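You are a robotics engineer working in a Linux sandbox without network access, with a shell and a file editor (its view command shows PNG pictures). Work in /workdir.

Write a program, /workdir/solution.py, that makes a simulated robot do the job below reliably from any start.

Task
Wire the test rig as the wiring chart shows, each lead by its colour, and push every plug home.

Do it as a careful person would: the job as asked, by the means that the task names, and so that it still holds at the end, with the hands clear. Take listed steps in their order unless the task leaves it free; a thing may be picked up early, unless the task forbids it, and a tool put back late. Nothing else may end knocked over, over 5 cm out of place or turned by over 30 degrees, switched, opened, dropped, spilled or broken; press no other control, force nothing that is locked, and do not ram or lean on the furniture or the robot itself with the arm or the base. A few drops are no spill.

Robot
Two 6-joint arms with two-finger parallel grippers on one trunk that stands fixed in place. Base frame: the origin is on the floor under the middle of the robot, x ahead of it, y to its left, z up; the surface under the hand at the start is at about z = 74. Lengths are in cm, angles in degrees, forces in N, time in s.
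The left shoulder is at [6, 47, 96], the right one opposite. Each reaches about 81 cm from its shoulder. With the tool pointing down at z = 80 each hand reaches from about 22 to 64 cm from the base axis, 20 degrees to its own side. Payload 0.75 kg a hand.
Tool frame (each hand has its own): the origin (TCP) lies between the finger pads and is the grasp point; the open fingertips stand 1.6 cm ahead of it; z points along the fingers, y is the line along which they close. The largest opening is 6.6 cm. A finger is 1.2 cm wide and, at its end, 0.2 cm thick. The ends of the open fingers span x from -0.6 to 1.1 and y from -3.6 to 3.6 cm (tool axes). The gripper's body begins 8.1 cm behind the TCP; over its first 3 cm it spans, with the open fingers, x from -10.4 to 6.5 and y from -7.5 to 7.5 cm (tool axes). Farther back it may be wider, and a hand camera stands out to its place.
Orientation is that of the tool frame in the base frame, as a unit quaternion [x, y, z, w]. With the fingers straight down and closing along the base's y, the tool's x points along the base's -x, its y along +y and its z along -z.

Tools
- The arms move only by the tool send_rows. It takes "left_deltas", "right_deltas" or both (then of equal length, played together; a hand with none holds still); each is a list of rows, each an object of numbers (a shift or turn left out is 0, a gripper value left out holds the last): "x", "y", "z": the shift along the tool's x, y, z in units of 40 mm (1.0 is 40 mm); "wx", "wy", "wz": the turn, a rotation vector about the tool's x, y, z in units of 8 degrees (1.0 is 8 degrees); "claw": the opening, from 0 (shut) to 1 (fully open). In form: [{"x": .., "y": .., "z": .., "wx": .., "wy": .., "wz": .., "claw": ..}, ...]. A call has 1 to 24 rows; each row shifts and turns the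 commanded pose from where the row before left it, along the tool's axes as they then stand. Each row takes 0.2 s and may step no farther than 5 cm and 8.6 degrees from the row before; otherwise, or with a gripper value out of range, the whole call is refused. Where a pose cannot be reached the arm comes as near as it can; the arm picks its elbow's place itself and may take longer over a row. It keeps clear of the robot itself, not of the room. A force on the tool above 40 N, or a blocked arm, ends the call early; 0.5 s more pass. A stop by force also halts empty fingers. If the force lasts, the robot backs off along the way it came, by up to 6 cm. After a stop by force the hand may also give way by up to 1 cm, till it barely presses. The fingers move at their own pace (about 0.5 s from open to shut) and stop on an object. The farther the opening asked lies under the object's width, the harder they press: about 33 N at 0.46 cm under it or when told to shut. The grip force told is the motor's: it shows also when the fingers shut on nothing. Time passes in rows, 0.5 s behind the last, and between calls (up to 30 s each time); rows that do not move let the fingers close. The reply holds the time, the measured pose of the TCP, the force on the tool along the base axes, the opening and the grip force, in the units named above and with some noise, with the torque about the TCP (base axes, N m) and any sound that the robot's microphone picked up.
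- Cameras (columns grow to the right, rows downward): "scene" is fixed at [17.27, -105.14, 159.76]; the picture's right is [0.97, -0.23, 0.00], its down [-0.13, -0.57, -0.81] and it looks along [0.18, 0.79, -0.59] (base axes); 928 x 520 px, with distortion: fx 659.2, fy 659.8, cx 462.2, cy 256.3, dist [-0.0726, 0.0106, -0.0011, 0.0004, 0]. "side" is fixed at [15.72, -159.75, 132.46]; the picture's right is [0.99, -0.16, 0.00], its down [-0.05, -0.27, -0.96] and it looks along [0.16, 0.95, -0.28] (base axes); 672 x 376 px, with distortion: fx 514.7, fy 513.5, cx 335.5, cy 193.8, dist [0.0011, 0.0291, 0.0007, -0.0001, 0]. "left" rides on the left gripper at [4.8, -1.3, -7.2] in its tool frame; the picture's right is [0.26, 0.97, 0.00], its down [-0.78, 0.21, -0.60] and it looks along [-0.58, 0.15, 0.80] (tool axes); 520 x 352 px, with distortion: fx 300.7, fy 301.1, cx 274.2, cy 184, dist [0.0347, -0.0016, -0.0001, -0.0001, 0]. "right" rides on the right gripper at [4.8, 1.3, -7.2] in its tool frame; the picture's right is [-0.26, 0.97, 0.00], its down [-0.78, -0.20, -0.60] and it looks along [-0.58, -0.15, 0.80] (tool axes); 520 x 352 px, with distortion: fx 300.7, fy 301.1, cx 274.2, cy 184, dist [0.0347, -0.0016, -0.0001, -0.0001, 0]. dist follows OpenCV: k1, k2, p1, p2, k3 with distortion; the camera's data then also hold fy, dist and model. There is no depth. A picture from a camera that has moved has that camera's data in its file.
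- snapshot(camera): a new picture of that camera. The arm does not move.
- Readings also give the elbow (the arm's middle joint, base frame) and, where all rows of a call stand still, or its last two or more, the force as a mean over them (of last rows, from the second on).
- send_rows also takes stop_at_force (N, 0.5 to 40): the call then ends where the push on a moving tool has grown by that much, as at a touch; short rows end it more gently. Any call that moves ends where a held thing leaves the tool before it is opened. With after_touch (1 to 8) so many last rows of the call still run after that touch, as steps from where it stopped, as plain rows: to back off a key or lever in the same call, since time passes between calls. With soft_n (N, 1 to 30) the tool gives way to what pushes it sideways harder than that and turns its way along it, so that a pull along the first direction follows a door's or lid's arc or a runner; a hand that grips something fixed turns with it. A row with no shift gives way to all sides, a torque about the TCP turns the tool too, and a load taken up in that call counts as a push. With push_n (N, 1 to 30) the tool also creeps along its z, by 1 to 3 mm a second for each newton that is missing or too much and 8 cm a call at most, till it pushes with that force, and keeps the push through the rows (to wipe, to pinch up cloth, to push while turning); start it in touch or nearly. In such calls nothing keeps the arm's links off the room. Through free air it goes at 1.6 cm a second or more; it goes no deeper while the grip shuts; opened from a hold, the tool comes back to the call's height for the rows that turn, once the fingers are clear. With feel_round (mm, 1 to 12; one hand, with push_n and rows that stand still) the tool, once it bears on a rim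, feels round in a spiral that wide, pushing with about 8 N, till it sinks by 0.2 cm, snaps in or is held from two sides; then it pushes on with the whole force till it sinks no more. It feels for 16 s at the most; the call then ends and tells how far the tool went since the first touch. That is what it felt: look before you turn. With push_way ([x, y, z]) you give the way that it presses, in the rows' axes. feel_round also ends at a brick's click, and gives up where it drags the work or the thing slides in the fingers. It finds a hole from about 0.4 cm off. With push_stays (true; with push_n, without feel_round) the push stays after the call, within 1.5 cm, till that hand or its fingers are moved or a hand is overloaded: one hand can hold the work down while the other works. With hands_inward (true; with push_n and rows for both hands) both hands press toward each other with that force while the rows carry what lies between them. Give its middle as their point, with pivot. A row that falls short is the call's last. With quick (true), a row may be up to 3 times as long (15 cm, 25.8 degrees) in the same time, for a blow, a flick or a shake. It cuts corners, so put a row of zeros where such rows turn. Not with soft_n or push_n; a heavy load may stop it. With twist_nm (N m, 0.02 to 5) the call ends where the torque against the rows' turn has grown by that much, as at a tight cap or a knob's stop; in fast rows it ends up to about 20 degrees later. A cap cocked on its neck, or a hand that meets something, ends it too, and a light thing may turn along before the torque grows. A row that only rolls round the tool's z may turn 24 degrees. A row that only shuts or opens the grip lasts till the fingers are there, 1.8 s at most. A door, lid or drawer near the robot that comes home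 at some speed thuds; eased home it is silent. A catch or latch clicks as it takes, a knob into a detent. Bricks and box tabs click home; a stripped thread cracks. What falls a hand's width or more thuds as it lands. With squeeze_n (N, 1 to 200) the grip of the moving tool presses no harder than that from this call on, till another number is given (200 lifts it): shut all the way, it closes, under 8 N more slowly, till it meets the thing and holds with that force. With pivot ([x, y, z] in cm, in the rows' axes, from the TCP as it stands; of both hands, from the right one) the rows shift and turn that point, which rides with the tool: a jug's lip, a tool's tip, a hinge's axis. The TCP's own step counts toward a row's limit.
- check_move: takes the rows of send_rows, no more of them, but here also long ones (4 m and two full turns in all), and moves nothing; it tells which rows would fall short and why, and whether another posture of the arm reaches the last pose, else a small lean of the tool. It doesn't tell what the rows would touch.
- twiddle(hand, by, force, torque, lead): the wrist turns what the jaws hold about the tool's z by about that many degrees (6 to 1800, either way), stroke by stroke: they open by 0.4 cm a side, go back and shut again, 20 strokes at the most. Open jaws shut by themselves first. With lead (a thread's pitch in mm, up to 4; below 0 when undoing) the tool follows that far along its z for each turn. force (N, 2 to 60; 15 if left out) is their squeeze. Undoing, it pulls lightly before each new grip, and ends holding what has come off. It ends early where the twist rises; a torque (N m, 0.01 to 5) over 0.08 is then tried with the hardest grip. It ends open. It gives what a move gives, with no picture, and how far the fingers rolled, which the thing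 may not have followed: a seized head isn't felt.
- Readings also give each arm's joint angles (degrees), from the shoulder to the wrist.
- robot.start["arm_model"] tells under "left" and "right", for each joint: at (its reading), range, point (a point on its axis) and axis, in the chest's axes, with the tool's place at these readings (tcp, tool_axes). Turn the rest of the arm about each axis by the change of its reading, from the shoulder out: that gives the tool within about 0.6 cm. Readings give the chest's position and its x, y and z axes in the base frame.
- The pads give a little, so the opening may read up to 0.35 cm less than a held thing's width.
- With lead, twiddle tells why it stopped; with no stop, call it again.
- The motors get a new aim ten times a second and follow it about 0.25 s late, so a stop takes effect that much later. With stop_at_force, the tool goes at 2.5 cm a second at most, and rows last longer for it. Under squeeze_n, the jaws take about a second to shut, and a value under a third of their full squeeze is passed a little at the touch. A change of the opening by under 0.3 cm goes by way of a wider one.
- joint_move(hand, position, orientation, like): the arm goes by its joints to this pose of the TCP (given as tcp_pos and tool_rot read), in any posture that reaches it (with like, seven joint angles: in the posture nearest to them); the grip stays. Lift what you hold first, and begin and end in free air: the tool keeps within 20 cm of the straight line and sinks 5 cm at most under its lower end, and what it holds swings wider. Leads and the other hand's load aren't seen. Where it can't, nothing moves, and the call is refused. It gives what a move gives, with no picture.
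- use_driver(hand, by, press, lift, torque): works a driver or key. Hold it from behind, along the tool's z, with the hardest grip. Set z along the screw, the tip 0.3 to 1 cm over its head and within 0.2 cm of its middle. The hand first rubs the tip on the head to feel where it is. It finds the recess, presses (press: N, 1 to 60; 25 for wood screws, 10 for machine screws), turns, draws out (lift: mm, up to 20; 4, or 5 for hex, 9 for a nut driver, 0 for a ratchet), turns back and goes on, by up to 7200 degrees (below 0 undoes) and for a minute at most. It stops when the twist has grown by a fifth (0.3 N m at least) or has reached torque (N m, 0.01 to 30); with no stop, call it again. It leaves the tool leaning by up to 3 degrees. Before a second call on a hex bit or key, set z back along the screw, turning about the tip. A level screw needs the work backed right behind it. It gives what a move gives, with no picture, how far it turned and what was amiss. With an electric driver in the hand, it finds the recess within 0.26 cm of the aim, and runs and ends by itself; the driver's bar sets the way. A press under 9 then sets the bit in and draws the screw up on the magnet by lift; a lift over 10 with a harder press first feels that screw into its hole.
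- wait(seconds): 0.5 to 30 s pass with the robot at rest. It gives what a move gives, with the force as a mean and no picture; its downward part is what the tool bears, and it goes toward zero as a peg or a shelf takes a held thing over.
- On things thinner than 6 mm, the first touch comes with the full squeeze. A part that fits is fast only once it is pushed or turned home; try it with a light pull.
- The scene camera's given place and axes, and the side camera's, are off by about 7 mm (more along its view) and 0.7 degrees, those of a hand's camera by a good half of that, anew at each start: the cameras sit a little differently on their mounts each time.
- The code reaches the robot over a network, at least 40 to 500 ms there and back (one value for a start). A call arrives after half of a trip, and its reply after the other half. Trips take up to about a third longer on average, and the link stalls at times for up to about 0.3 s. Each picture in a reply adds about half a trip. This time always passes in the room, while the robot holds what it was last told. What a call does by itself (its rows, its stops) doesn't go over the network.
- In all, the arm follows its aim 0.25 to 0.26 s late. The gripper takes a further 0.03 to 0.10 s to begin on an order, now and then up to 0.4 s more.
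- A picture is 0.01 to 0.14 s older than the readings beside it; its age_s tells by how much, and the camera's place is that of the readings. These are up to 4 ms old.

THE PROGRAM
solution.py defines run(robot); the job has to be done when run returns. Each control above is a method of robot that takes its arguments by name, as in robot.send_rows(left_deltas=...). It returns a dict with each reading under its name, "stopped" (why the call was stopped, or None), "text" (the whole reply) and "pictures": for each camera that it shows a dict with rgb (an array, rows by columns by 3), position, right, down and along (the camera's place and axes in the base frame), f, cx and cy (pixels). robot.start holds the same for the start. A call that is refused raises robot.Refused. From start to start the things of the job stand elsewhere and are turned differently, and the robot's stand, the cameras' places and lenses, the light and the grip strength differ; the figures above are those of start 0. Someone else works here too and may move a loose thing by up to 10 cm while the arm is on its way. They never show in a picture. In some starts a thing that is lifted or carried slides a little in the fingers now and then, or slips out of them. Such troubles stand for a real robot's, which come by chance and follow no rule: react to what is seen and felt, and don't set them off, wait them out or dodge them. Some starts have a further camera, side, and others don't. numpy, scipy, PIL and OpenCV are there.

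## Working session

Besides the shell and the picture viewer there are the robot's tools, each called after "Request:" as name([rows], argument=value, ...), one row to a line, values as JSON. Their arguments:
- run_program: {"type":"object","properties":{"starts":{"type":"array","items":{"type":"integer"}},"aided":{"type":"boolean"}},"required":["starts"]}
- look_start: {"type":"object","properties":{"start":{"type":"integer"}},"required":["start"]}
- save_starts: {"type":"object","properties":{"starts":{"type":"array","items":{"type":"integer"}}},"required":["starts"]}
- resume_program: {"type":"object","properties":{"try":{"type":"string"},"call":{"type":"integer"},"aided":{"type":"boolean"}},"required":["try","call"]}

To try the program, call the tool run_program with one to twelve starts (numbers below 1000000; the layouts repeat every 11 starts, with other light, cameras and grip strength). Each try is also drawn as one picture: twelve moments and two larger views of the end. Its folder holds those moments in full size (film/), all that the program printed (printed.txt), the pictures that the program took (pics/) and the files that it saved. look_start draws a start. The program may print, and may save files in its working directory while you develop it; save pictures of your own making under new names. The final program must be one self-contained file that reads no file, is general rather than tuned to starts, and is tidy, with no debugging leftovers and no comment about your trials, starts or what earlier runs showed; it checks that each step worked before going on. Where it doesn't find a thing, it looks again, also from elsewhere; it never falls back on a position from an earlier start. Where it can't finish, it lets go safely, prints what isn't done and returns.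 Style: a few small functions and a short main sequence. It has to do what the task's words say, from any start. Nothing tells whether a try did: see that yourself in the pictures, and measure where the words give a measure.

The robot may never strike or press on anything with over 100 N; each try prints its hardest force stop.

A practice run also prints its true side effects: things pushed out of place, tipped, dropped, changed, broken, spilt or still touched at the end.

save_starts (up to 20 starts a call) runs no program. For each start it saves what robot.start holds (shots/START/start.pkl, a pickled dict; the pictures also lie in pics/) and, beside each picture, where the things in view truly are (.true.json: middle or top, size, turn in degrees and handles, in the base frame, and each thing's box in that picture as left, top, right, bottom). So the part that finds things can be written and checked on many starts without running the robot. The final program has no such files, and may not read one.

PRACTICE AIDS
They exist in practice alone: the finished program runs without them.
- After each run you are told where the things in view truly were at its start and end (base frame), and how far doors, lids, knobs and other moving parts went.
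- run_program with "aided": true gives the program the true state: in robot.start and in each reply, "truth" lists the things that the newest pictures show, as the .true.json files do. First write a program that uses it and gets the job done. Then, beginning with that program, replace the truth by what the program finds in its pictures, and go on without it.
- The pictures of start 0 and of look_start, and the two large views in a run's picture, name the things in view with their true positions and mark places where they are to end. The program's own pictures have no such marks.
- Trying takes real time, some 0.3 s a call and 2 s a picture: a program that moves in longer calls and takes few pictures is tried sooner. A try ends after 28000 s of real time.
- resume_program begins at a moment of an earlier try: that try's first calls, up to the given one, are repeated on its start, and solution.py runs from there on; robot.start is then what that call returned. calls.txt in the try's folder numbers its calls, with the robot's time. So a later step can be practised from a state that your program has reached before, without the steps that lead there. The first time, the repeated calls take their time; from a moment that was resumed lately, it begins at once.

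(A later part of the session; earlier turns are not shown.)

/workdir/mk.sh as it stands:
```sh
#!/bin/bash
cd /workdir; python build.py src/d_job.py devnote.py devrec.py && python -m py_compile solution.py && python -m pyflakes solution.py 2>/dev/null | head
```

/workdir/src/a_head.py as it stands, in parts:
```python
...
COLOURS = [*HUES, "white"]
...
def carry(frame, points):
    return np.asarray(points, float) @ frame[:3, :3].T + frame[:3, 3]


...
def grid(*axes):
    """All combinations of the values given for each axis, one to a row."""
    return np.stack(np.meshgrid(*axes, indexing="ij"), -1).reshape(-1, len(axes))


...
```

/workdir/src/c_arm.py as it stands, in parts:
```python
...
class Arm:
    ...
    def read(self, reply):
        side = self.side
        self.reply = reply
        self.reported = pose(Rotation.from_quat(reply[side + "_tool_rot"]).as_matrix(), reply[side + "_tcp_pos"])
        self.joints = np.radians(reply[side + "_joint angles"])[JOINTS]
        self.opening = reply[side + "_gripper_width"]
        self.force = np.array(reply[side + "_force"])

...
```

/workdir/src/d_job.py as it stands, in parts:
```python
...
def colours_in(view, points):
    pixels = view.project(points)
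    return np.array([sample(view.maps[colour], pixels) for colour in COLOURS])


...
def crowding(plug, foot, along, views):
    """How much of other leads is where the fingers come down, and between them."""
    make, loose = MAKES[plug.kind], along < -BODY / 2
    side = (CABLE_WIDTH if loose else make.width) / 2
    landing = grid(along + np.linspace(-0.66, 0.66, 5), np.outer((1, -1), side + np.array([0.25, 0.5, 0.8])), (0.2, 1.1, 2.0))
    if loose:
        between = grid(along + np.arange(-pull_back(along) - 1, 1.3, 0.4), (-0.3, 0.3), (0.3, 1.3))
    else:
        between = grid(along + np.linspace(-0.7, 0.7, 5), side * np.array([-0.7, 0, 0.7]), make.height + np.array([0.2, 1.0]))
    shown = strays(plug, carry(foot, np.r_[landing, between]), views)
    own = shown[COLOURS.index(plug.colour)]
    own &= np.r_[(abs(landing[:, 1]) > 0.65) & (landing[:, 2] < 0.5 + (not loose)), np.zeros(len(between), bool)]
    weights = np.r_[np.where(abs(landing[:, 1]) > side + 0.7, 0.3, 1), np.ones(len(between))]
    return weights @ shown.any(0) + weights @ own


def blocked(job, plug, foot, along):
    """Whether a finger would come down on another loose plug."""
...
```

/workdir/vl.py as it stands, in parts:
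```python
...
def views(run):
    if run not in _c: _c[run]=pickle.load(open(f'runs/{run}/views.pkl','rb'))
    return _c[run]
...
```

```bash
cd /workdir && sed -n '421,$p' src/d_job.py
```

```text
    return sample(shown.max(0).reshape(112, -1).astype(np.float32), (points[..., 1::-1] + (52, 28)) * 4).mean(1)


def free_place(job, plan, start, reach):
    """A clear place within reach of start to lay a held lead's plug down, if possible one that leads on to its socket."""
    plug, grip = plan.plug, plan.grip
    x, y, yaw = grid(np.arange(-21, -5.9, 1.5), np.arange(-46, 48, 1.5), [*range(-80, 81, 20), heading(start)]).T
    places = np.array([shift(*spot[:2]) @ turn("z", spot[2]) for spot in zip(x, y, yaw)])
    held, tail = (((np.linalg.inv(start) @ places @ shift(along))[:, :2, 3] - (along, 0)) for along in (grip.along, grip.along - 10))
    moved = np.linalg.norm(held, axis=1)
    costs = 25 * clutter(job, plug, places) + 0.07 * moved + 0.3 * np.maximum(3 - moved, 0) + 0.025 * abs(y - plan.socket.y)
    costs += 0.03 * np.linalg.norm(tail, axis=1) + 0.08 * np.maximum(-tail[:, 0], 0) + 0.003 * abs(yaw)
    best = (np.inf, start)
    for index in [index for index in np.argsort(costs) if moved[index] < reach][:600]:
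        place, cost = places[index], costs[index]
        if cost > best[0]:
            break
        lifted = shift(z=lift_height(grip.along)) @ place @ shift(grip.along)
        if (all(distance(lifted, anchor) < CABLE_LENGTH - 5 + grip.along for anchor in job.anchors(plug.colour))
                and can_grasp(job, plan.arm, place, plug.kind, grip)):
            onward = all(direct_grip(job, shift(1.5, side) @ place, plan.socket, -0.4) for side in (-2, 2))
            best = min(best, (cost + 0.25 * reach * (not onward), place), key=lambda each: each[0])
    return best[1]


# ---------------------------------------------------------------- handling the plugs

def aimed(target, yaw, tilt, ahead):
    """The tool's pose that has a target at this place in the tool's frame."""
    return tool_pose(target, yaw, tilt) @ shift(*-np.array(ahead))


def look_down(job, arm, place, aside=0.0):
    """Looks at a plug's place and its cable from as steeply above as the arm can."""
    target = carry(place, (-3.5, 0, 0))
    outward = np.degrees(np.arctan2(*(target - arm.shoulder)[1::-1]))
    stances = [aimed(target, yaw + aside, tilt, ahead) for tilt in (-10, 0, 10, 20, 30, 40)
               for ahead in ((-6, 0, 17), (-5, 0, 13)) for yaw in (0, outward)]
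    job.go(arm, next((stance for stance in stances if arm.margin(stance) > 3), stances[-1]))
    job.fresh.append(job.look(arm))


def survey_plan(job, plan):
    """Looks from above until the best plan rests on a fresh and steep view; gives that plan, or None."""
    for _ in range(4):
        if not plan or (plan.plug.view in job.fresh and shows_well(plan.plug.view, plan.plug.pose[:3, 3])):
            return plan
        plug = plan.plug
        look_down(job, nearer_first(job, plug.pose[1, 3] + 5 * plan.arm.sign)[0], plug.pose, 20 * np.sin(7 * job.setbacks[plug.colour]))
        if not any(other.view is job.fresh[-1] and distance(other.pose, plug.pose) < 2.2 for other in job.loose(plug.colour)):
            job.forget(plug)
            job.setbacks[plug.colour] += 0.15
        plan = best_plan(job)
    return None


def look_close(job, plan):
    """Looks at a plug from where it will be gripped, which tells its height; gives the plan that follows, or None."""
    plug, stance = plan.plug, grasp_pose(plan.foot, plan.grip)
    stance = pose(stance[:3, :3], plug.pose[:3, 3]) @ shift(1, 0, -7.4)
    job.go(plan.arm, shift(z=max(5.6 - stance[2, 3], 0)) @ stance)
    _, view = job.glance(plan.arm)
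    found = plug_in_depth(view, plug)
    if found is None:
        job.fresh.clear()
        job.setbacks.update({plug.colour: 0.15, (plug.colour, 0): 0.8})
        return None
    job.forget(plug)
    job.plugs.append(plug._replace(pose=found))
    return plan_for(job, job.plugs[-1], [plug.view, view])


def pick(job, plan):
    """Grips a plug or its cable and draws it out from under other cables; gives the plug's pose in the tool's frame."""
    arm, plug, grip = plan.arm, plan.plug, plan.grip
    width = CABLE_WIDTH + 0.2 if on_cable(grip) else MAKES[plug.kind].width
    job.go(arm, grasp_pose(plan.foot, grip, HOVER), width + SPARE)
    job.disturb()
    for above in (2.4, 1.0, 0.0):
        arm.move(grasp_pose(plan.foot, grip, above), pace=0.8 if above else 0.4)
    short = arm.tool[2, 3] - grasp_pose(plan.foot, grip)[2, 3]
    note("down", arm.tool[:3, 3] - grasp_pose(plan.foot, grip)[:3, 3], arm.force)
    if short > 0.5:
        raise Mishap("a finger came down on something")
    if arm.force[2] > 9:
        arm.move(shift(z=0.08) @ arm.tool)
    hold = usual_hold(plug.kind, grip)
    hold[[0, 2], 3] = np.linalg.solve(arm.tool, plug.pose)[[0, 2], 3]
    arm.grip(0)
    note("grip", arm.opening, width, arm.force)
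    if arm.opening < 0.12:
        raise Mishap("the fingers shut on nothing")
    if on_cable(grip) and arm.opening > width + 0.2:
        raise Mishap("the fingers caught more than the cable")
    job.forget(plug)
    if on_cable(grip) or nose_covered(plug):
        back = plan.foot @ shift(-pull_back(min(grip.along, -2.5)))
        note("back")
        arm.move(grasp_pose(plan.foot, grip, 0.3), grasp_pose(back, grip, 0.8), pace=1.0)
    return hold


def holds_plug(arm, kind):
    return -0.23 < arm.opening - MAKES[kind].width < 0.05


def check_hold(job, arm, plug, hold):
    """Looks how the plug sits between the fingers now."""
    camera = arm.tool_in_camera()
    view = job.glance(arm)[0].without(camera, finger_solids(arm.opening, [-arm.sign])[:1], 2)
    found = held_plug(view, plug, camera @ hold)
    change = step_between(camera @ hold, found)
    note("hold", np.degrees(change[:3]), change[3:], arm.opening)
    return np.linalg.solve(camera, found)


def insert(arm, socket, hold, aside, above):
    """Leads a held plug's nose into a socket and pushes until it snaps home; tells whether it did.

    It comes in from above and from the side away from the shoulder, so that no joint has to reverse.
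    """
    nose, outward = MAKES[socket.kind].nose, np.sign(socket.y - arm.shoulder[1])

    def at(depth, out=0.0, up=0.0):
        return shift(y=aside + out * outward) @ seated(socket, nose - depth, above + up) @ np.linalg.inv(hold)

    for depth, out, up in ((-1.7, 0.55, 0.6), (-1.1, 0.3, 0.4), (-0.6, 0.12, 0.25), (-0.25, 0, 0.15)):
        arm.move(at(depth, out, up), pace=1.2)
    log = [arm.tool[:3, 3] - at(-0.25, 0, 0.15)[:3, 3]]
    arm.move(at(0, 0, 0.12), at(0.25), pace=0.15, push=3)
    for force in (6, 8, 10, 13, 17, 21):
        depth = (arm.tool @ hold)[0, 3] + BODY / 2 + nose
        log += [force, (arm.tool @ hold @ shift(BODY / 2 + nose))[:3, 3] - (0, socket.y, SOCKET_Z)]
        if force > 6 and depth < 0.025 * force:
            break
        arm.move(at(min(depth + 0.45, nose)), pace=0.2, push=force)
        if arm.heard("snap"):
            arm.move(at(nose))
            note("IN", (aside, above), *log)
            return True
    note("MISS", (aside, above), *log)
    arm.move(at(-2.4), pace=0.8)
    return False


def plug_in(job, plan, hold):
    """Brings a held plug to its socket and tries around the hole until it goes in; tells whether it did."""
    arm, socket, colour = plan.arm, plan.socket, plan.plug.colour
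    waiting = seated(socket, MAKES[socket.kind].nose + 3.0, 2.5)
    backdrop = -8 * np.sign(socket.y) if LOOKALIKES.get(colour) == socket.face else 0
    height = TRAVEL_HEIGHT if job.anchors(colour) else TRAVEL_HEIGHT + 4
    for tries in (((0, 0), (0, 0.15)), ((-0.2, 0), (0.2, 0)), ((0, -0.2), (0, 0.35)), ((-0.35, 0.1), (0.35, 0.1))):
        if not holds_plug(arm, socket.kind):
            return False
        arm.travel(shift(y=backdrop) @ waiting @ np.linalg.inv(hold), height)
        hold, height = check_hold(job, arm, plan.plug, hold), 0
        if not holds_plug(arm, socket.kind) or not can_insert(job, arm, socket, hold):
            return False
        if backdrop:
            arm.move(waiting @ np.linalg.inv(hold))
            job.glance(arm)
        if any(insert(arm, socket, hold, *offset) for offset in tries):
            return True
    return False


def let_go(arm):
    """Opens the fingers just enough and takes them out and away."""
    arm.grip(min(arm.opening + 1.4, FULL_OPENING))
    arm.move(arm.tool @ shift(z=-2.6), pace=1.5)
    arm.move(shift(-2.0, 0, 2.8) @ arm.tool, pace=1.5, claw=FULL_OPENING)


def rolled_over(job, plan, place):
    """The tool's pose that tips a plug, held by the wrong faces, onto the next one at this place."""
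    axis, way = shift(z=MAKES[plan.plug.kind].height / 2), (-1) ** job.setbacks["rolls"]
    job.setbacks["rolls"] += 1
    poses = [grasp_pose(place @ axis @ turn("x", way * roll) @ np.linalg.inv(axis), plan.grip, 1.1) for roll in (55, -55, 42, -42, 0)]
    return next((each for each in poses if fits(job, plan.arm, each, plan.arm.opening + 1.4)), poses[-1])


def lay_down(job, plan):
    """Lays a held lead's plug down in a clear place, not far off if another cable may come along; gives that place."""
    arm, grip, kind = plan.arm, plan.grip, plan.plug.kind
    held = arm.tool @ np.linalg.inv(grasp_pose(np.eye(4), grip))
    start, low = shift(*held[:2, 3]) @ turn("z", heading(held)), held[2, 3] < 2
    sure = plan.clean and not on_cable(grip) and arm.opening < MAKES[kind].width + 0.05
    place = free_place(job, plan, start, 60 if sure or not low else 9)
    note("lay", start[:2, 3], heading(start), place[:2, 3], heading(place))
    if on_cable(grip):
        height = lift_height(grip.along)
        arm.move(grasp_pose(start, grip, height), grasp_pose(place @ shift(-0.3 * grip.along), grip, height - 1), pace=1.5)
    elif low and distance(start, place) < 9:
        arm.move(grasp_pose(start, grip, 1.0), grasp_pose(place, grip, 1.0), pace=1.2)
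    else:
        arm.travel(grasp_pose(place, grip, 3))
    if not on_cable(grip) and not holds_plug(arm, kind) and (plan.clean or arm.opening < MAKES[kind].width):
        note("ROLL", arm.opening)
        tipped = rolled_over(job, plan, place)
        arm.move(shift(z=1) @ tipped, tipped, pace=1.2)
    else:
        arm.move(grasp_pose(place, grip, 0.7 if on_cable(grip) else 0.25), pace=1.2)
    let_go(arm)
    return place


def carry_out(job, plan):
    """Takes a plug to its socket, or else lays it down where the next try is easier."""
    note("DO", plan.arm.side, plan.grip, plan.clean, plan.direct, plan.cost, plan.plug.colour, plan.plug.pose[:3, 3], heading(plan.plug.pose), dip(plan.plug.pose))
    colour = plan.plug.colour
    hold = pick(job, plan)
    if plan.direct and plug_in(job, plan, hold):
        job.done.add(plan.socket)
        job.setbacks[colour] = job.setbacks[colour, 0] = 0
        let_go(plan.arm)
        job.look(plan.arm)
    else:
        job.last_seen[colour] = place = lay_down(job, plan)
        job.setbacks[colour, 0] *= 0.5 if on_cable(plan.grip) else 1
        job.setbacks.update({colour: 0.3 if plan.direct else 0.1, (colour, round(plan.grip.along / 3)): 0.4})
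        look_down(job, plan.arm, place)


def press_home(job, socket, gap):
    """Grips a plug that has worked loose in its socket and pushes it in again."""
    job.done.discard(socket)
    ways = [(arm, usual_hold(socket.kind, Grip(-0.4, tilt, False))) for tilt in TILTS for arm in nearer_first(job, socket.y)]
    arm, hold = next((way for way in ways if can_insert(job, way[0], socket, way[1])), ways[-1])
    tool = seated(socket, gap) @ np.linalg.inv(hold)
    job.go(arm, shift(-1, 0, HOVER) @ tool, MAKES[socket.kind].width + SPARE)
    job.disturb()
    for above in (1.2, 0):
        arm.move(shift(z=above) @ tool, pace=0.8)
    arm.grip(0)
    note("PRESS", socket.name, gap, arm.opening)
    if arm.opening > 0.8:
        job.done.add(socket)
        for force, share in ((6, 0.5), (10, 1), (14, 1), (0, 1)):
            arm.move(shift(share * gap + 0.015 * force) @ tool, pace=0.3, push=force)
    let_go(arm)
    job.look(arm)


def recover(job):
    """Puts down whatever the hands hold and gets them clear."""
    for arm in set(job.arms) - job.parked:
        for step in (put_down, let_go, job.look):
            try:
                step(arm)
            except Mishap as mishap:
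                print(f"Trouble with the {arm.side} hand: {mishap}")


def put_down(arm):
    tool = arm.tool
    if 0.12 < arm.opening < 2.4 and tool[2, 3] > 5.5 and arm.reply[arm.side + "_grip_force"] > 10:
        back = shift(min(-9 - tool[0, 3], 0)) @ tool
        arm.move(back, shift(z=2.6 - tool[2, 3]) @ back, pace=1.5)


def attempt(job, plan):
    """Gets on with one plug; after a mishap the hands are emptied and clear."""
    try:
        for look in (survey_plan, look_close):
            fresh = plan if look is look_close and on_cable(plan.grip) else look(job, plan)
            if not fresh:
                return
            plan = fresh
        carry_out(job, plan)
    except Mishap as mishap:
        print(f"Trouble with the {plan.plug.colour} lead: {mishap}")
        note("MISHAP", mishap)
        job.setbacks.update({plan.plug.colour: 0.3, (plan.plug.colour, round(plan.grip.along / 3)): 1.2})
        recover(job)


def wire_up(job):
    """Works through the plugs, looking for those that go missing, ever less choosily."""
    searches, missing = [(0, 0.42), (0, 0.42), (20, 0.35), (-20, 0.28), (10, 0.2)], len(job.unseen())
    for step in range(40):
        if not job.open_sockets():
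            return
        if job.plugs and len(job.unseen()) > missing:
            survey(job, 2)
        plan = best_plan(job)
        while not plan and searches:
            turned, job.least_quality = searches.pop(0)
            job.plugs = []
            survey(job, 12, turned)
            plan = best_plan(job)
        if not plan:
            return
        missing = len(job.unseen())
        note("PLAN", step, plan.plug.colour, plan.socket.name, np.round(plan.plug.pose[:2, 3]), "t", round(max(a.reply["time_s"] for a in job.arms)), round(time.process_time()))
        pops = sum(arm.pops for arm in job.arms)
        attempt(job, plan)
        if sum(arm.pops for arm in job.arms) > pops:
            note("POP")
            inspect(job)


def inspect(job):
    """Measures how each plug sits and presses home any that isn't seen to be so; tells whether all were."""
    for socket in SOCKETS:
        arm = nearer_first(job, socket.y + 0.1)[0]
        for aside, yaw in ((-2.2, 0), (0, 25), (0, -25)):
            if socket in job.done and socket not in job.gaps:
                job.go(arm, aimed((-1.5, socket.y + aside, SOCKET_Z), yaw, 14, (-4, 0, 10)))
                job.look(arm)
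    gaps = {socket: job.gaps.get(socket, 0.25) for socket in SOCKETS if socket in job.done}
    note("gaps", np.array(list(gaps.values())))
    loose = [socket for socket, gap in gaps.items() if gap > (0.3 if job.setbacks[socket] else 0.16)]
    for socket in loose:
        job.setbacks[socket] += 1
        try:
            press_home(job, socket, gaps[socket])
        except Mishap as mishap:
            print(f"Trouble at {socket.name}: {mishap}")
            recover(job)
    return not loose and not job.open_sockets()


def run(robot):
    job = Job(robot)
    try:
        for arm in job.arms:
            calibrate(job, arm)
        job.wiring = read_chart(job)
        for _ in range(4):
            wire_up(job)
            if inspect(job):
                break
    except Mishap as mishap:
        print("Stopped:", mishap)
    for arm in job.arms:
        job.park(arm)
    for socket in SOCKETS:
        if socket not in job.done:
            print("Not wired:", socket.name)
```

```bash
cd /workdir && python - <<'E'
import re
p='src/d_job.py'
s=open(p).read()
old="""    weights = np.r_[np.where(abs(landing[:, 1]) > side + 0.7, 0.3, 1), np.ones(len(between))]
    return weights @ shown.any(0) + weights @ own
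"""
new="""    weights = np.r_[np.where(abs(landing[:, 1]) > side + 0.7, 0.3, 1), np.ones(len(between))]
    top = carry(foot, grid(along + np.linspace(-0.6, 0.6, 5), side * np.array([-0.5, 0, 0.5]), [make.height]))
    hidden = 0 if loose or plug.colour == "white" else (colours_in(views[0], top)[COLOURS.index(plug.colour)] < 0.25).sum()
    return weights @ shown.any(0) + weights @ own + 0.7 * hidden
"""
assert old in s
s=s.replace(old,new)
open(p,'w').write(s)
E
cat t6.py; cat jl.py
```

```text
from jl import *
import sys
ims=[]
cases=[('018_start0',62),('018_start0',173),('018_start0',262),('018_start0',353),('018_start0',406),('018_start0',421),('018_start0',487),('018_start3',85),('018_start3',433),('018_start3',378),('018_start1',255),('018_start1',290),('018_start1',104),('018_start2',349),('018_start2',463),('018_start2',441)]
for run,i in cases:
    job=jobat(run,i); t=time.time(); plan=best_plan(job); t1=time.time()-t; p=plan.plug; lines=[]
    txt=f'{p.colour} {plan.grip.along:.1f} {"clean" if plan.clean else ""} {"direct" if plan.direct else ""} {"back" if nose_covered(p) else ""} {plan.cost:.1f}'
    if not plan.direct:
        start=plan.foot@shift(-pull_back(min(plan.grip.along,-2.5))*(on_cable(plan.grip) or nose_covered(p)))
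        pl=free_place(job,plan,start,60 if plan.clean and not on_cable(plan.grip) else 9); lines=[carry(pl,[(x,0,0.5) for x in np.arange(-4,2.5,.5)])]
    print(run,i,txt,round(t1,1),round(time.time()-t-t1,1))
    ims.append(draw(p.view,[p],lines,txt))
mont(ims,'v/a.png',4,.77)
from vl import *
exec(open('src/d_job.py').read())
import time,functools
@functools.lru_cache(60)
def gv(run,i): return getview(run,i)
@functools.lru_cache(4)
def startof(run):
    st=rload(run,False)[0][2]
    for p in st['pictures'].values(): p['rgb']=cv2.imread(p['file'])[...,::-1].copy()
    return st
def jobat(run,i):
    V=views(run); i=max(k for k in V if k<=i); d=V[i]
    r=Fake(); r.start=startof(run); job=Job(r); by={s.name:s for s in SOCKETS}
    job.wiring={by[n]:c for n,c in d['wiring'].items()}; job.done={by[n] for n in d['done']}; job.setbacks=Counter(d['setbacks'])
    job.views=[gv(run,k) for k in d['views']]; job.plugs=[Plug(c,k,p,q,gv(run,j)) for c,k,p,q,j in d['plugs']]
    for a,s in zip(job.arms,d['arms']): a.__dict__.update(s)
    job.parked={a for a in job.arms if a.side in d['parked']}; job.index=i
    return job
```

```bash
cd /workdir && python t6.py && ./mk.sh && wc -l solution.py
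```

```text
018_start0 62 red -0.4   back 1.9 0.1 0.4
018_start0 173 orange -0.4   back 2.1 0.1 0.5
018_start0 262 purple -0.4    2.1 0.2 0.6
018_start0 353 blue -0.8 clean direct back 0.3 0.1 0.0
018_start0 406 blue -0.4 clean direct back 0.0 0.0 0.0
018_start0 421 blue -0.4 clean direct back 0.0 0.1 0.0
018_start0 487 green -0.4   back 2.0 0.1 0.3
018_start3 85 orange 0.1 clean direct  0.9 0.1 0.0
018_start3 433 yellow -8.3 clean   2.9 0.1 0.4
018_start3 378 purple -0.4   back 1.6 0.1 0.4
018_start1 255 green -0.4   back 1.9 0.0 0.3
018_start1 290 green -0.4   back 1.8 0.0 0.3
018_start1 104 orange 0.5 clean direct  1.4 0.1 0.0
018_start2 349 blue -13.8 clean  back 3.2 0.5 0.5
018_start2 463 red -16.3 clean  back 3.4 0.1 0.3
018_start2 441 purple -4.8 clean   2.7 0.2 0.4
1678 solution.py
```

Request:
run_program(starts=[0,1,2,3,4,5,6,7,8,9,10])

```text
start 0: the program ran to its end; ended at 676 s after 496 calls; force stops 0; side effects: none; picture: runs/020_start0/film.png
truly, at the start (base frame, cm): red lead middle [36.0, 39.3, 74.3]; red plug middle [48.0, 42.7, 74.6], turned -89.0 degrees; red plug middle [48.2, 36.5, 74.6], turned -89.0 degrees; orange lead middle [35.6, 17.8, 74.7]; orange plug middle [47.8, 17.9, 74.6], turned -101.0 degrees; orange plug middle [46.6, 11.8, 74.6], turned -101.0 degrees; blue lead middle [26.2, 18.0, 74.2]; blue plug middle [36.3, 25.8, 74.7], turned -67.0 degrees; blue plug middle [38.7, 20.1, 74.7], turned -67.0 degrees; white lead middle [34.0, -6.0, 74.3]; white plug middle [46.5, -5.1, 74.6], turned -100.0 degrees; white plug middle [45.4, -11.2, 74.6], turned -100.0 degrees; purple lead middle [39.1, 7.8, 74.3]; purple plug middle [51.6, 6.4, 74.6], turned -111.0 degrees; purple plug middle [49.4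, 0.6, 74.6], turned -111.0 degrees; green lead middle [36.4, -37.9, 74.3]
truly, at the end (base frame, cm): red lead middle [44.7, 26.3, 76.0]; red plug middle [53.7, 37.4, 77.2], turned -92.0 degrees; red plug middle [53.8, 10.4, 77.2], turned -90.0 degrees; orange lead middle [42.3, 33.4, 75.8]; orange plug middle [53.8, 41.7, 77.2], turned -89.0 degrees; orange plug middle [53.7, 30.2, 77.2], turned -89.0 degrees; blue lead middle [42.5, 16.0, 75.7]; blue plug middle [54.0, 25.8, 77.2], turned -90.0 degrees; blue plug middle [54.0, 6.0, 77.3], turned -90.0 degrees; white lead middle [42.2, 9.5, 75.6]; white plug middle [53.8, 18.3, 77.2], turned -89.0 degrees; white plug middle [53.7, 1.5, 77.2], turned -86.0 degrees; purple lead middle [42.0, -8.2, 75.6]; purple plug middle [53.8, -2.8, 77.3], turned -90.0 degrees; purple plug middle [53.8, -15.0, 77.2], turned -91.0 degrees; green lead middle [44.4, -13.3, 76.4]

start 1: the program ran to its end; ended at 1169 s after 900 calls; force stops 1, the hardest at 40 N; side effects: none; picture: runs/020_start1/film.png
truly, at the start (base frame, cm): red lead middle [33.1, 37.8, 74.3]; red plug middle [44.9, 42.1, 74.6], turned -85.0 degrees; red plug middle [45.5, 35.9, 74.6], turned -85.0 degrees; orange lead middle [37.8, 18.1, 74.8]; orange plug middle [50.1, 19.4, 74.6], turned -99.0 degrees; orange plug middle [49.1, 13.2, 74.6], turned -99.0 degrees; blue lead middle [29.7, 17.3, 74.3]; blue plug middle [41.8, 21.0, 74.7], turned -87.0 degrees; blue plug middle [42.1, 14.8, 74.7], turned -87.0 degrees; white lead middle [34.2, -5.6, 74.4]; white plug middle [47.0, -6.9, 74.6], turned -110.0 degrees; white plug middle [44.1, -12.6, 74.6], turned -108.0 degrees; purple lead middle [33.7, -1.0, 74.4];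 purple plug middle [44.1, 6.1, 74.6], turned -73.0 degrees; purple plug middle [46.0, 0.2, 74.6], turned -72.0 degrees; green lead middle [34.8, -38.9, 74.3]
truly, at the end (base frame, cm): red lead middle [43.6, 23.9, 75.7]; red plug middle [53.8, 37.2, 77.2], turned -86.0 degrees; red plug middle [53.7, 10.5, 77.2], turned -94.0 degrees; orange lead middle [42.1, 35.2, 75.8]; orange plug middle [53.8, 41.7, 77.2], turned -90.0 degrees; orange plug middle [53.8, 30.2, 77.2], turned -89.0 degrees; blue lead middle [42.8, 15.3, 75.5]; blue plug middle [54.0, 25.8, 77.2], turned -90.0 degrees; blue plug middle [54.0, 6.0, 77.2], turned -90.0 degrees; white lead middle [47.2, 5.6, 76.1]; white plug middle [53.8, 18.2, 77.2], turned -89.0 degrees; white plug middle [53.8, 1.6, 77.1], turned -90.0 degrees; purple lead middle [43.3, -5.7, 75.2]; purple plug middle [53.8, -2.8, 77.2], turned -90.0 degrees; purple plug middle [53.8, -15.0, 77.2], turned -92.0 degrees; green lead middle [43.7, -14.0, 76.7]
Trouble with the purple lead: a finger came down on something
Trouble with the purple lead: the fingers shut on nothing
Trouble with the green lead: stopped in row 5 (right hand): the force on the tool passed its limit at 40 N (the readings are from after the stop); the commanded pose is now the measured one
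Trouble with the green lead: the fingers shut on nothing
Trouble with the green lead: the fingers shut on nothing
Trouble with the green lead: the fingers shut on nothing
Trouble with the green lead: the fingers shut on nothing
Not wired: CONTROLLER socket 5

start 2: the program ran to its end; ended at 1322 s after 954 calls; force stops 1, the hardest at 40 N; side effects: none; picture: runs/020_start2/film.png
truly, at the start (base frame, cm): red lead middle [37.5, 41.0, 74.4]; red plug middle [50.2, 45.3, 74.6], turned -82.0 degrees; red plug middle [48.7, 40.0, 74.6], turned -80.0 degrees; orange lead middle [31.5, 15.1, 74.3]; orange plug middle [43.4, 19.3, 74.6], turned -85.0 degrees; orange plug middle [43.9, 13.1, 74.6], turned -85.0 degrees; blue lead middle [41.0, 33.4, 74.4]; blue plug middle [53.4, 33.9, 74.7], turned -103.0 degrees; blue plug middle [52.6, 27.8, 74.7], turned -102.0 degrees; white lead middle [38.5, -9.0, 74.3]; white plug middle [50.4, -5.4, 74.6], turned -87.0 degrees; white plug middle [50.7, -11.6, 74.6], turned -87.0 degrees; purple lead middle [40.2, 3.0, 74.3]; purple plug middle [52.0, 7.2, 74.6], turned -85.0 degrees; purple plug middle [52.6, 1.0, 74.6], turned -85.0 degrees; green lead middle [29.4, -33.2, 74.4]
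truly, at the end (base frame, cm): red lead middle [45.4, 16.9, 77.4]; red plug middle [53.2, 21.1, 75.5], turned -163.0 degrees; red plug middle [53.8, 10.4, 77.2], turned -90.0 degrees; orange lead middle [45.9, 29.2, 75.9]; orange plug middle [53.8, 41.6, 77.2], turned -87.0 degrees; orange plug middle [53.7, 30.1, 77.1], turned -87.0 degrees; blue lead middle [42.7, 15.2, 75.7]; blue plug middle [54.0, 25.8, 77.2], turned -90.0 degrees; blue plug middle [54.0, 6.0, 77.2], turned -91.0 degrees; white lead middle [46.0, 6.4, 76.1]; white plug middle [53.7, 18.2, 77.1], turned -87.0 degrees; white plug middle [53.8, 1.6, 77.3], turned -90.0 degrees; purple lead middle [42.7, -5.6, 75.7]; purple plug middle [53.7, -2.7, 77.2], turned -92.0 degrees; purple plug middle [53.8, -15.0, 77.2], turned -91.0 degrees; green lead middle [42.7, -17.3, 75.5]
Trouble with the purple lead: stopped in row 5 (right hand): the force on the tool passed its limit at 40 N (the readings are from after the stop); the commanded pose is now the measured one
The plug has come out of CONTROLLER socket 3
Trouble with the white lead: the fingers shut on nothing
Trouble with the white lead: a finger came down on something
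Trouble with the blue lead: a finger came down on something
The plug has come out of SUPPLY socket 2
Trouble with the red lead: the fingers shut on nothing
Not wired: SUPPLY socket 2

start 3: the program ran to its end; ended at 909 s after 505 calls; force stops 0; side effects: none; picture: runs/020_start3/film.png
truly, at the start (base frame, cm): red lead middle [34.0, 35.4, 74.4]; red plug middle [42.3, 44.9, 74.6], turned -59.0 degrees; red plug middle [45.6, 39.7, 74.6], turned -58.0 degrees; orange lead middle [33.7, 14.4, 74.3]; orange plug middle [44.4, 17.5, 74.6], turned -70.0 degrees; orange plug middle [46.5, 11.7, 74.6], turned -70.0 degrees; blue lead middle [29.1, 31.9, 74.4]; blue plug middle [41.9, 33.2, 74.7], turned -97.0 degrees; blue plug middle [40.7, 27.0, 74.7], turned -99.0 degrees; white lead middle [35.6, -5.9, 74.3]; white plug middle [47.4, -1.8, 74.6], turned -86.0 degrees; white plug middle [47.9, -8.0, 74.6], turned -86.0 degrees; purple lead middle [27.2, 9.1, 74.3]; purple plug middle [39.8, 8.7, 74.6], turned -106.0 degrees; purple plug middle [38.0, 2.7, 74.6], turned -106.0 degrees; green lead middle [34.8, -21.3, 74.3]
truly, at the end (base frame, cm): red lead middle [38.8, 27.7, 75.8]; red plug middle [48.8, 42.3, 77.2], turned -89.0 degrees; red plug middle [48.7, 15.4, 77.2], turned -91.0 degrees; orange lead middle [37.2, 43.0, 75.6]; orange plug middle [48.8, 46.7, 77.2], turned -90.0 degrees; orange plug middle [48.8, 35.2, 77.2], turned -90.0 degrees; blue lead middle [38.1, 22.6, 75.7]; blue plug middle [49.0, 30.8, 77.2], turned -90.0 degrees; blue plug middle [49.0, 11.0, 77.2], turned -90.0 degrees; white lead middle [37.2, 14.7, 75.6]; white plug middle [48.8, 23.2, 77.2], turned -89.0 degrees; white plug middle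 [48.8, 6.6, 77.1], turned -90.0 degrees; purple lead middle [36.9, -4.2, 75.5]; purple plug middle [48.8, 2.2, 77.2], turned -89.0 degrees; purple plug middle [48.8, -10.1, 77.2], turned -90.0 degrees; green lead middle [37.8, -12.7, 75.6]
Trouble with the white lead: a finger came down on something

start 4: the program ran to its end; ended at 871 s after 665 calls; force stops 1, the hardest at 40 N; side effects: none; picture: runs/020_start4/film.png
truly, at the start (base frame, cm): red lead middle [28.0, 47.7, 74.3]; red plug middle [40.2, 44.9, 74.6], turned -117.0 degrees; red plug middle [37.3, 39.4, 74.6], turned -117.0 degrees; orange lead middle [27.4, 25.8, 74.4]; orange plug middle [39.0, 20.8, 74.7], turned -118.0 degrees; orange plug middle [35.1, 16.2, 74.7], turned -128.0 degrees; blue lead middle [31.0, 24.3, 74.4]; blue plug middle [40.3, 33.0, 74.7], turned -65.0 degrees; blue plug middle [43.2, 27.4, 74.7], turned -60.0 degrees; white lead middle [26.2, -9.9, 74.3]; white plug middle [36.8, -3.3, 74.6], turned -72.0 degrees; white plug middle [38.7, -9.2, 74.6], turned -72.0 degrees; purple lead middle [34.0, 3.6, 74.3]; purple plug middle [46.6, 3.7, 74.6], turned -104.0 degrees; purple plug middle [45.1, -2.3, 74.6], turned -104.0 degrees; green lead middle [35.6, -36.4, 74.3]
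truly, at the end (base frame, cm): red lead middle [38.7, 28.1, 75.8]; red plug middle [48.8, 42.2, 77.1], turned -88.0 degrees; red plug middle [48.7, 15.4, 77.2], turned -91.0 degrees; orange lead middle [39.5, 36.1, 76.2]; orange plug middle [48.8, 46.6, 77.2], turned 93.0 degrees; orange plug middle [48.6, 35.1, 77.2], turned -88.0 degrees; blue lead middle [38.6, 23.7, 75.6]; blue plug middle [49.0, 30.8, 77.3], turned -89.0 degrees; blue plug middle [49.0, 11.1, 77.2], turned -92.0 degrees; white lead middle [42.7, 9.6, 77.0]; white plug middle [48.7, 6.8, 77.2], turned -96.0 degrees; white plug middle [48.8, 23.2, 77.2], turned -88.0 degrees; purple lead middle [37.4, -1.9, 75.2]; purple plug middle [48.8, 2.2, 77.1], turned -90.0 degrees; purple plug middle [48.7, -10.0, 77.1], turned -93.0 degrees; green lead middle [42.3, -5.4, 77.9]
Trouble with the white lead: stopped in row 1 (left hand): the force on the tool passed its limit at 40 N (the readings are from after the stop); the commanded pose is now the measured one

start 5: the program ran to its end; ended at 952 s after 644 calls; force stops 0; side effects: none; picture: runs/020_start5/film.png
truly, at the start (base frame, cm): red lead middle [27.8, 41.5, 74.3]; red plug middle [39.5, 45.8, 74.6], turned -84.0 degrees; red plug middle [40.1, 39.6, 74.6], turned -84.0 degrees; orange lead middle [27.9, 16.3, 74.5]; orange plug middle [39.0, 11.0, 75.1], turned -128.0 degrees; orange plug middle [36.9, 7.9, 74.7], turned -120.0 degrees; blue lead middle [34.4, 13.7, 74.3]; blue plug middle [46.3, 18.6, 74.7], turned -88.0 degrees; blue plug middle [46.9, 12.3, 74.7], turned -80.0 degrees; white lead middle [29.9, -5.5, 74.3]; white plug middle [42.4, -5.4, 74.6], turned -104.0 degrees; white plug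 middle [40.9, -11.5, 74.6], turned -104.0 degrees; purple lead middle [34.4, 3.4, 74.3]; purple plug middle [46.6, 6.2, 74.6], turned -90.0 degrees; purple plug middle [46.4, 0.0, 74.6], turned -92.0 degrees; green lead middle [31.0, -34.7, 74.3]
truly, at the end (base frame, cm): red lead middle [38.7, 23.8, 75.7]; red plug middle [48.8, 37.3, 77.2], turned -89.0 degrees; red plug middle [48.8, 10.4, 77.2], turned -91.0 degrees; orange lead middle [36.9, 36.0, 75.6]; orange plug middle [48.8, 41.7, 77.2], turned -90.0 degrees; orange plug middle [48.8, 30.2, 77.2], turned -90.0 degrees; blue lead middle [37.6, 16.6, 75.4]; blue plug middle [48.9, 25.8, 77.3], turned -89.0 degrees; blue plug middle [49.0, 6.0, 77.2], turned -90.0 degrees; white lead middle [37.2, 9.9, 75.5]; white plug middle [48.7, 18.3, 77.3], turned -89.0 degrees; white plug middle [48.8, 1.6, 77.1], turned -91.0 degrees; purple lead middle [36.9, -8.5, 75.7]; purple plug middle [48.8, -2.8, 77.2], turned -90.0 degrees; purple plug middle [48.8, -15.1, 77.2], turned -91.0 degrees; green lead middle [41.0, -11.9, 75.9]
The plug has come out of CAMERA socket 1
Trouble with the green lead: the fingers shut on nothing

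start 6: the program ran to its end; ended at 769 s after 589 calls; force stops 0; side effects: none; picture: runs/020_start6/film.png
truly, at the start (base frame, cm): red lead middle [34.5, 52.2, 74.3]; red plug middle [46.9, 50.2, 74.6], turned -113.0 degrees; red plug middle [44.4, 44.5, 74.6], turned -113.0 degrees; orange lead middle [31.5, 16.3, 74.4]; orange plug middle [42.5, 22.3, 74.6], turned -75.0 degrees; orange plug middle [44.1, 16.3, 74.6], turned -76.0 degrees; blue lead middle [35.8, 27.0, 74.3]; blue plug middle [47.2, 32.5, 74.7], turned -79.0 degrees; blue plug middle [48.4, 26.5, 74.7], turned -79.0 degrees; white lead middle [34.8, -0.8, 74.3]; white plug middle [47.1, -3.4, 74.6], turned -116.0 degrees; white plug middle [44.4, -8.9, 74.6], turned -116.0 degrees; purple lead middle [40.6, 12.4, 74.3]; purple plug middle [52.8, 9.6, 74.6], turned -117.0 degrees; purple plug middle [50.0, 4.1, 74.6], turned -117.0 degrees; green lead middle [39.3, -21.5, 74.4]
truly, at the end (base frame, cm): red lead middle [47.7, 28.7, 79.4]; red plug middle [53.7, 42.3, 77.3], turned -169.0 degrees; red plug middle [53.7, 15.5, 77.2], turned -94.0 degrees; orange lead middle [47.4, 33.4, 77.1]; orange plug middle [53.8, 46.5, 77.2], turned -84.0 degrees; orange plug middle [53.8, 35.2, 77.1], turned -90.0 degrees; blue lead middle [42.6, 20.9, 75.4]; blue plug middle [53.9, 30.7, 77.2], turned -86.0 degrees; blue plug middle [54.0, 11.0, 77.3], turned -90.0 degrees; white lead middle [42.2, 15.0, 75.1]; white plug middle [53.7, 23.2, 77.1], turned -87.0 degrees; white plug middle [53.7, 6.6, 77.1], turned -91.0 degrees; purple lead middle [42.0, -3.9, 75.6]; purple plug middle [53.8, 2.2, 77.3], turned -90.0 degrees; purple plug middle [53.8, -10.1, 77.2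], turned -90.0 degrees; green lead middle [42.4, -11.2, 75.5]
Trouble with the green lead: stopped in row 14 (right hand): the arm was blocked; the commanded pose is now the measured one
The plug has come out of SUPPLY socket 2

start 7: the program ran to its end; ended at 6702 s after 3830 calls; force stops 9, the hardest at 65 N; side effects: none; picture: runs/020_start7/film.png
truly, at the start (base frame, cm): red lead middle [35.5, 49.0, 74.3]; red plug middle [48.0, 48.0, 74.6], turned -109.0 degrees; red plug middle [46.0, 42.1, 74.6], turned -109.0 degrees; orange lead middle [29.0, 13.9, 74.3]; orange plug middle [38.4, 22.8, 74.6], turned -59.0 degrees; orange plug middle [40.5, 17.3, 74.7], turned -59.0 degrees; blue lead middle [34.7, 31.8, 74.3]; blue plug middle [46.7, 36.0, 74.7], turned -85.0 degrees; blue plug middle [47.2, 29.8, 74.7], turned -85.0 degrees; white lead middle [27.4, -8.0, 74.3]; white plug middle [38.2, -1.6, 74.6], turned -74.0 degrees; white plug middle [39.9, -7.6, 74.6], turned -74.0 degrees; purple lead middle [35.0, 8.2, 74.4]; purple plug middle [47.2, 10.9, 74.6], turned -89.0 degrees; purple plug middle [47.2, 4.9, 74.6], turned -93.0 degrees; green lead middle [35.8, -35.1, 74.3]
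truly, at the end (base frame, cm): red lead middle [44.0, 26.6, 75.8]; red plug middle [48.7, 42.2, 77.2], turned -87.0 degrees; red plug middle [48.8, 15.4, 77.1], turned 90.0 degrees; orange lead middle [44.0, 33.0, 76.8]; orange plug middle [48.7, 46.7, 77.2], turned -89.0 degrees; orange plug middle [48.7, 35.2, 77.2], turned -26.0 degrees; blue lead middle [39.9, 19.7, 75.7]; blue plug middle [48.9, 30.8, 77.2], turned -90.0 degrees; blue plug middle [48.9, 11.1, 77.2], turned 88.0 degrees; white lead middle [45.7, 1.6, 76.1]; white plug middle [48.7, 6.5, 77.3], turned -87.0 degrees; white plug middle [47.9, 13.5, 74.6], turned 85.0 degrees; purple lead middle [42.4, 15.4, 77.7]; purple plug middle [42.1, 14.0, 74.6], turned 39.0 degrees; purple plug middle [48.7, 2.3, 77.3], turned -93.0 degrees; green lead middle [43.5, -13.4, 77.0]
ead: the fingers shut on nothing
Trouble with the purple lead: the fingers shut on nothing
The plug has come out of CONTROLLER socket 1
Trouble with the purple lead: the fingers shut on nothing
Trouble with the purple lead: the fingers shut on nothing
The plug has come out of FORCE socket 1
Trouble with the purple lead: the fingers shut on nothing
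Trouble with the purple lead: the fingers shut on nothing
Trouble with the purple lead: the fingers shut on nothing
Trouble with the white lead: stopped in row 10 (right hand): the arm was blocked; the commanded pose is now the measured one
Trouble with the purple lead: the fingers shut on nothing
Trouble with the purple lead: the fingers shut on nothing
The plug has come out of SUPPLY socket 1
The plug has come out of SCANNER socket 1
The plug has come out of FORCE socket 1
The plug has come out of CONTROLLER socket 4
The plug has come out of DRIVE socket 1
The plug has come out of SUPPLY socket 1
The plug has come out of CONTROLLER socket 3
The plug has come out of SCANNER socket 1
The plug has come out of CONTROLLER socket 4
Trouble with the orange lead: stopped in row 1 (left hand): the force on the tool passed its limit at 41 N (the readings are from after the stop); the commanded pose is now the measured one
The plug has come out of SUPPLY socket 2
Trouble with the white lead: stopped in row 6 (left hand): the force on the tool passed its limit at 40 N (the readings are from after the stop); the commanded pose is now the measured one
The plug has come out of CONTROLLER socket 1
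Trouble with the red lead: stopped in row 10 (left hand): the force on the tool passed its limit at 40 N (the readings are from after the stop); the commanded pose is now the measured one
Trouble with the red lead: a finger came down on something
Trouble with the white lead: a finger came down on something
Trouble with the orange lead: the fingers shut on nothing
Trouble with the orange lead: the fingers shut on nothing
The plug has come out of CONTROLLER socket 2
The plug has come out of CONTROLLER socket 1
Trouble with the red lead: stopped in row 20 (left hand): the arm was blocked (hand on something outside); the commanded pose is now the measured one
Trouble with the white lead: stopped in row 7 (left hand): the arm was blocked; the commanded pose is now the measured one
The plug has come out of CONTROLLER socket 3
Trouble with the purple lead: a finger came down on something
Not wired: CAMERA socket 1
Not wired: FORCE socket 1

start 8: the program ran to its end; ended at 1023 s after 728 calls; force stops 1, the hardest at 40 N; side effects: none; picture: runs/020_start8/film.png
truly, at the start (base frame, cm): red lead middle [27.8, 52.1, 74.3]; red plug middle [40.0, 49.2, 74.6], turned -118.0 degrees; red plug middle [37.1, 43.7, 74.6], turned -118.0 degrees; orange lead middle [33.7, 23.7, 74.3]; orange plug middle [46.3, 24.6, 74.6], turned -100.0 degrees; orange plug middle [45.1, 18.5, 74.6], turned -100.0 degrees; blue lead middle [35.0, 40.0, 74.3]; blue plug middle [47.6, 40.2, 74.7], turned -103.0 degrees; blue plug middle [46.3, 34.1, 74.7], turned -103.0 degrees; white lead middle [31.8, 2.5, 74.3]; white plug middle [43.9, -0.9, 74.6], turned -115.0 degrees; white plug middle [40.7, -6.1, 74.6], turned -119.0 degrees; purple lead middle [33.3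, 6.4, 74.3]; purple plug middle [44.6, 11.4, 74.6], turned -84.0 degrees; purple plug middle [46.0, 5.3, 74.6], turned -82.0 degrees; green lead middle [27.9, -34.1, 74.3]
truly, at the end (base frame, cm): red lead middle [40.0, 30.1, 77.3]; red plug middle [48.7, 15.4, 77.3], turned -91.0 degrees; red plug middle [48.8, 42.3, 77.3], turned 90.0 degrees; orange lead middle [37.7, 37.7, 75.5]; orange plug middle [48.8, 46.7, 77.1], turned -89.0 degrees; orange plug middle [48.8, 35.2, 77.2], turned -89.0 degrees; blue lead middle [37.9, 22.9, 75.8]; blue plug middle [48.9, 30.8, 77.2], turned -89.0 degrees; blue plug middle [48.9, 11.0, 77.3], turned -90.0 degrees; white lead middle [38.0, 11.7, 75.5]; white plug middle [48.7, 23.1, 77.1], turned -85.0 degrees; white plug middle [48.7, 6.7, 77.2], turned -92.0 degrees; purple lead middle [38.9, -0.9, 75.8]; purple plug middle [48.7, -10.0, 77.3], turned -92.0 degrees; purple plug middle [48.7, 2.2, 77.2], turned -90.0 degrees; green lead middle [37.7, -12.1, 75.5]
Trouble with the blue lead: stopped in row 4 (left hand): the force on the tool passed its limit at 40 N (the readings are from after the stop); the commanded pose is now the measured one
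Trouble with the blue lead: a finger came down on something
The plug has come out of SUPPLY socket 2

start 9: the program ran to its end; ended at 768 s after 536 calls; force stops 0; side effects: none; picture: runs/020_start9/film.png
truly, at the start (base frame, cm): red lead middle [34.9, 32.2, 74.3]; red plug middle [44.3, 40.4, 74.6], turned -63.0 degrees; red plug middle [47.1, 34.9, 74.6], turned -63.0 degrees; orange lead middle [32.8, 8.6, 74.4]; orange plug middle [45.3, 9.5, 74.6], turned -100.0 degrees; orange plug middle [44.2, 3.3, 74.6], turned -100.0 degrees; blue lead middle [35.3, 22.4, 74.3]; blue plug middle [47.0, 27.3, 74.7], turned -82.0 degrees; blue plug middle [48.0, 21.1, 74.7], turned -82.0 degrees; white lead middle [31.5, -11.2, 74.4]; white plug middle [42.0, -4.1, 74.6], turned -69.0 degrees; white plug middle [43.8, -10.0, 74.6], turned -70.0 degrees; purple lead middle [40.4, 5.3, 74.3]; purple plug middle [52.8, 5.1, 74.6], turned -106.0 degrees; purple plug middle [51.3, -0.9, 74.6], turned -105.0 degrees; green lead middle [30.8, -37.5, 74.3]
truly, at the end (base frame, cm): red lead middle [43.9, 22.3, 75.9]; red plug middle [53.7, 37.2, 77.2], turned -87.0 degrees; red plug middle [53.8, 10.4, 77.2], turned -91.0 degrees; orange lead middle [41.9, 35.8, 75.6]; orange plug middle [53.8, 41.7, 77.2], turned -90.0 degrees; orange plug middle [53.8, 30.2, 77.3], turned -90.0 degrees; blue lead middle [43.1, 18.0, 75.6]; blue plug middle [54.0, 25.8, 77.2], turned -89.0 degrees; blue plug middle [54.0, 6.0, 77.2], turned -90.0 degrees; white lead middle [42.3, 8.9, 75.4]; white plug middle [53.7, 18.2, 77.2], turned -89.0 degrees; white plug middle [53.8, 1.6, 77.1], turned -91.0 degrees; purple lead middle [42.0, -9.9, 75.6];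 purple plug middle [53.8, -2.8, 77.3], turned -90.0 degrees; purple plug middle [53.7, -15.1, 77.2], turned -90.0 degrees; green lead middle [42.1, -14.8, 75.7]

start 10: the program ran to its end; ended at 3748 s after 2631 calls; force stops 0; side effects: none; picture: runs/020_start10/film.png
truly, at the start (base frame, cm): red lead middle [37.9, 40.7, 74.3]; red plug middle [50.3, 42.6, 74.6], turned -96.0 degrees; red plug middle [49.6, 36.4, 74.6], turned -96.0 degrees; orange lead middle [36.9, 7.8, 74.5]; orange plug middle [45.3, 17.1, 74.7], turned -59.0 degrees; orange plug middle [48.7, 11.9, 74.6], turned -55.0 degrees; blue lead middle [39.7, 13.3, 74.4]; blue plug middle [48.1, 22.8, 74.7], turned -54.0 degrees; blue plug middle [51.5, 17.6, 74.7], turned -56.0 degrees; white lead middle [38.5, -15.9, 74.3]; white plug middle [47.1, -7.0, 74.6], turned -58.0 degrees; white plug middle [50.5, -12.1, 74.6], turned -58.0 degrees; purple lead middle [35.7, 6.4, 74.8]; purple plug middle [48.2, 7.0, 74.7], turned -102.0 degrees; purple plug middle [47.0, 0.8, 74.6], turned -100.0 degrees; green lead middle [36.9, -32.2, 74.3]
truly, at the end (base frame, cm): red lead middle [42.4, 25.9, 75.9]; red plug middle [53.7, 37.2, 77.2], turned -89.0 degrees; red plug middle [50.1, 12.3, 75.2], turned -127.0 degrees; orange lead middle [48.9, 27.5, 76.3]; orange plug middle [53.8, 41.5, 77.2], turned -85.0 degrees; orange plug middle [53.8, 30.1, 77.2], turned -86.0 degrees; blue lead middle [49.1, 18.2, 76.8]; blue plug middle [41.7, 14.3, 75.1], turned 97.0 degrees; blue plug middle [49.5, 8.9, 75.7], turned 139.0 degrees; white lead middle [42.4, 9.7, 75.0]; white plug middle [53.7, 18.2, 77.1], turned -88.0 degrees; white plug middle [53.8, 1.6, 77.2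], turned -90.0 degrees; purple lead middle [47.7, 3.8, 76.7]; purple plug middle [40.0, 13.9, 75.7], turned -58.0 degrees; purple plug middle [53.7, -14.9, 77.2], turned -94.0 degrees; green lead middle [42.2, -14.8, 75.4]
Trouble with the blue lead: a finger came down on something
Trouble with the blue lead: a finger came down on something
Trouble with the purple lead: a finger came down on something
Trouble with the red lead: a finger came down on something
Trouble with the purple lead: a finger came down on something
Trouble with the red lead: a finger came down on something
Trouble with the purple lead: a finger came down on something
Trouble with the purple lead: a finger came down on something
Trouble with the red lead: a finger came down on something
Trouble with the red lead: a finger came down on something
Trouble with the blue lead: a finger came down on something
Trouble with the blue lead: a finger came down on something
Trouble with the red lead: a finger came down on something
Trouble with the blue lead: a finger came down on something
Trouble with the purple lead: a finger came down on something
Trouble with the purple lead: the fingers shut on nothing
The plug has come out of CONTROLLER socket 5
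Trouble with the purple lead: a finger came down on something
Trouble with the purple lead: a finger came down on something
Trouble with the purple lead: a finger came down on something
Trouble with the purple lead: a finger came down on something
Trouble with the purple lead: a finger came down on something
Trouble with the purple lead: a finger came down on something
Trouble with the purple lead: a finger came down on something
Trouble with the purple lead: a finger came down on something
Trouble with the purple lead: a finger came down on something
Trouble with the purple lead: a finger came down on something
Trouble with the purple lead: a finger came down on something
Trouble with the purple lead: a finger came down on something
Trouble with the purple lead: a finger came down on something
Trouble with the purple lead: a finger came down on something
Trouble with the blue lead: a finger came down on something
Trouble with the blue lead: a finger came down on something
Trouble with the blue lead: a finger came down on something
Trouble with the red lead: a finger came down on something
Trouble with the blue lead: a finger came down on something
Trouble with the red lead: a finger came down on something
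Trouble with the blue lead: a finger came down on something
Not wired: SUPPLY socket 2
Not wired: SCANNER socket 2
Not wired: CAMERA socket 1
Not wired: CONTROLLER socket 1
Not wired: CONTROLLER socket 2
Not wired: CONTROLLER socket 3
Not wired: CONTROLLER socket 4
```

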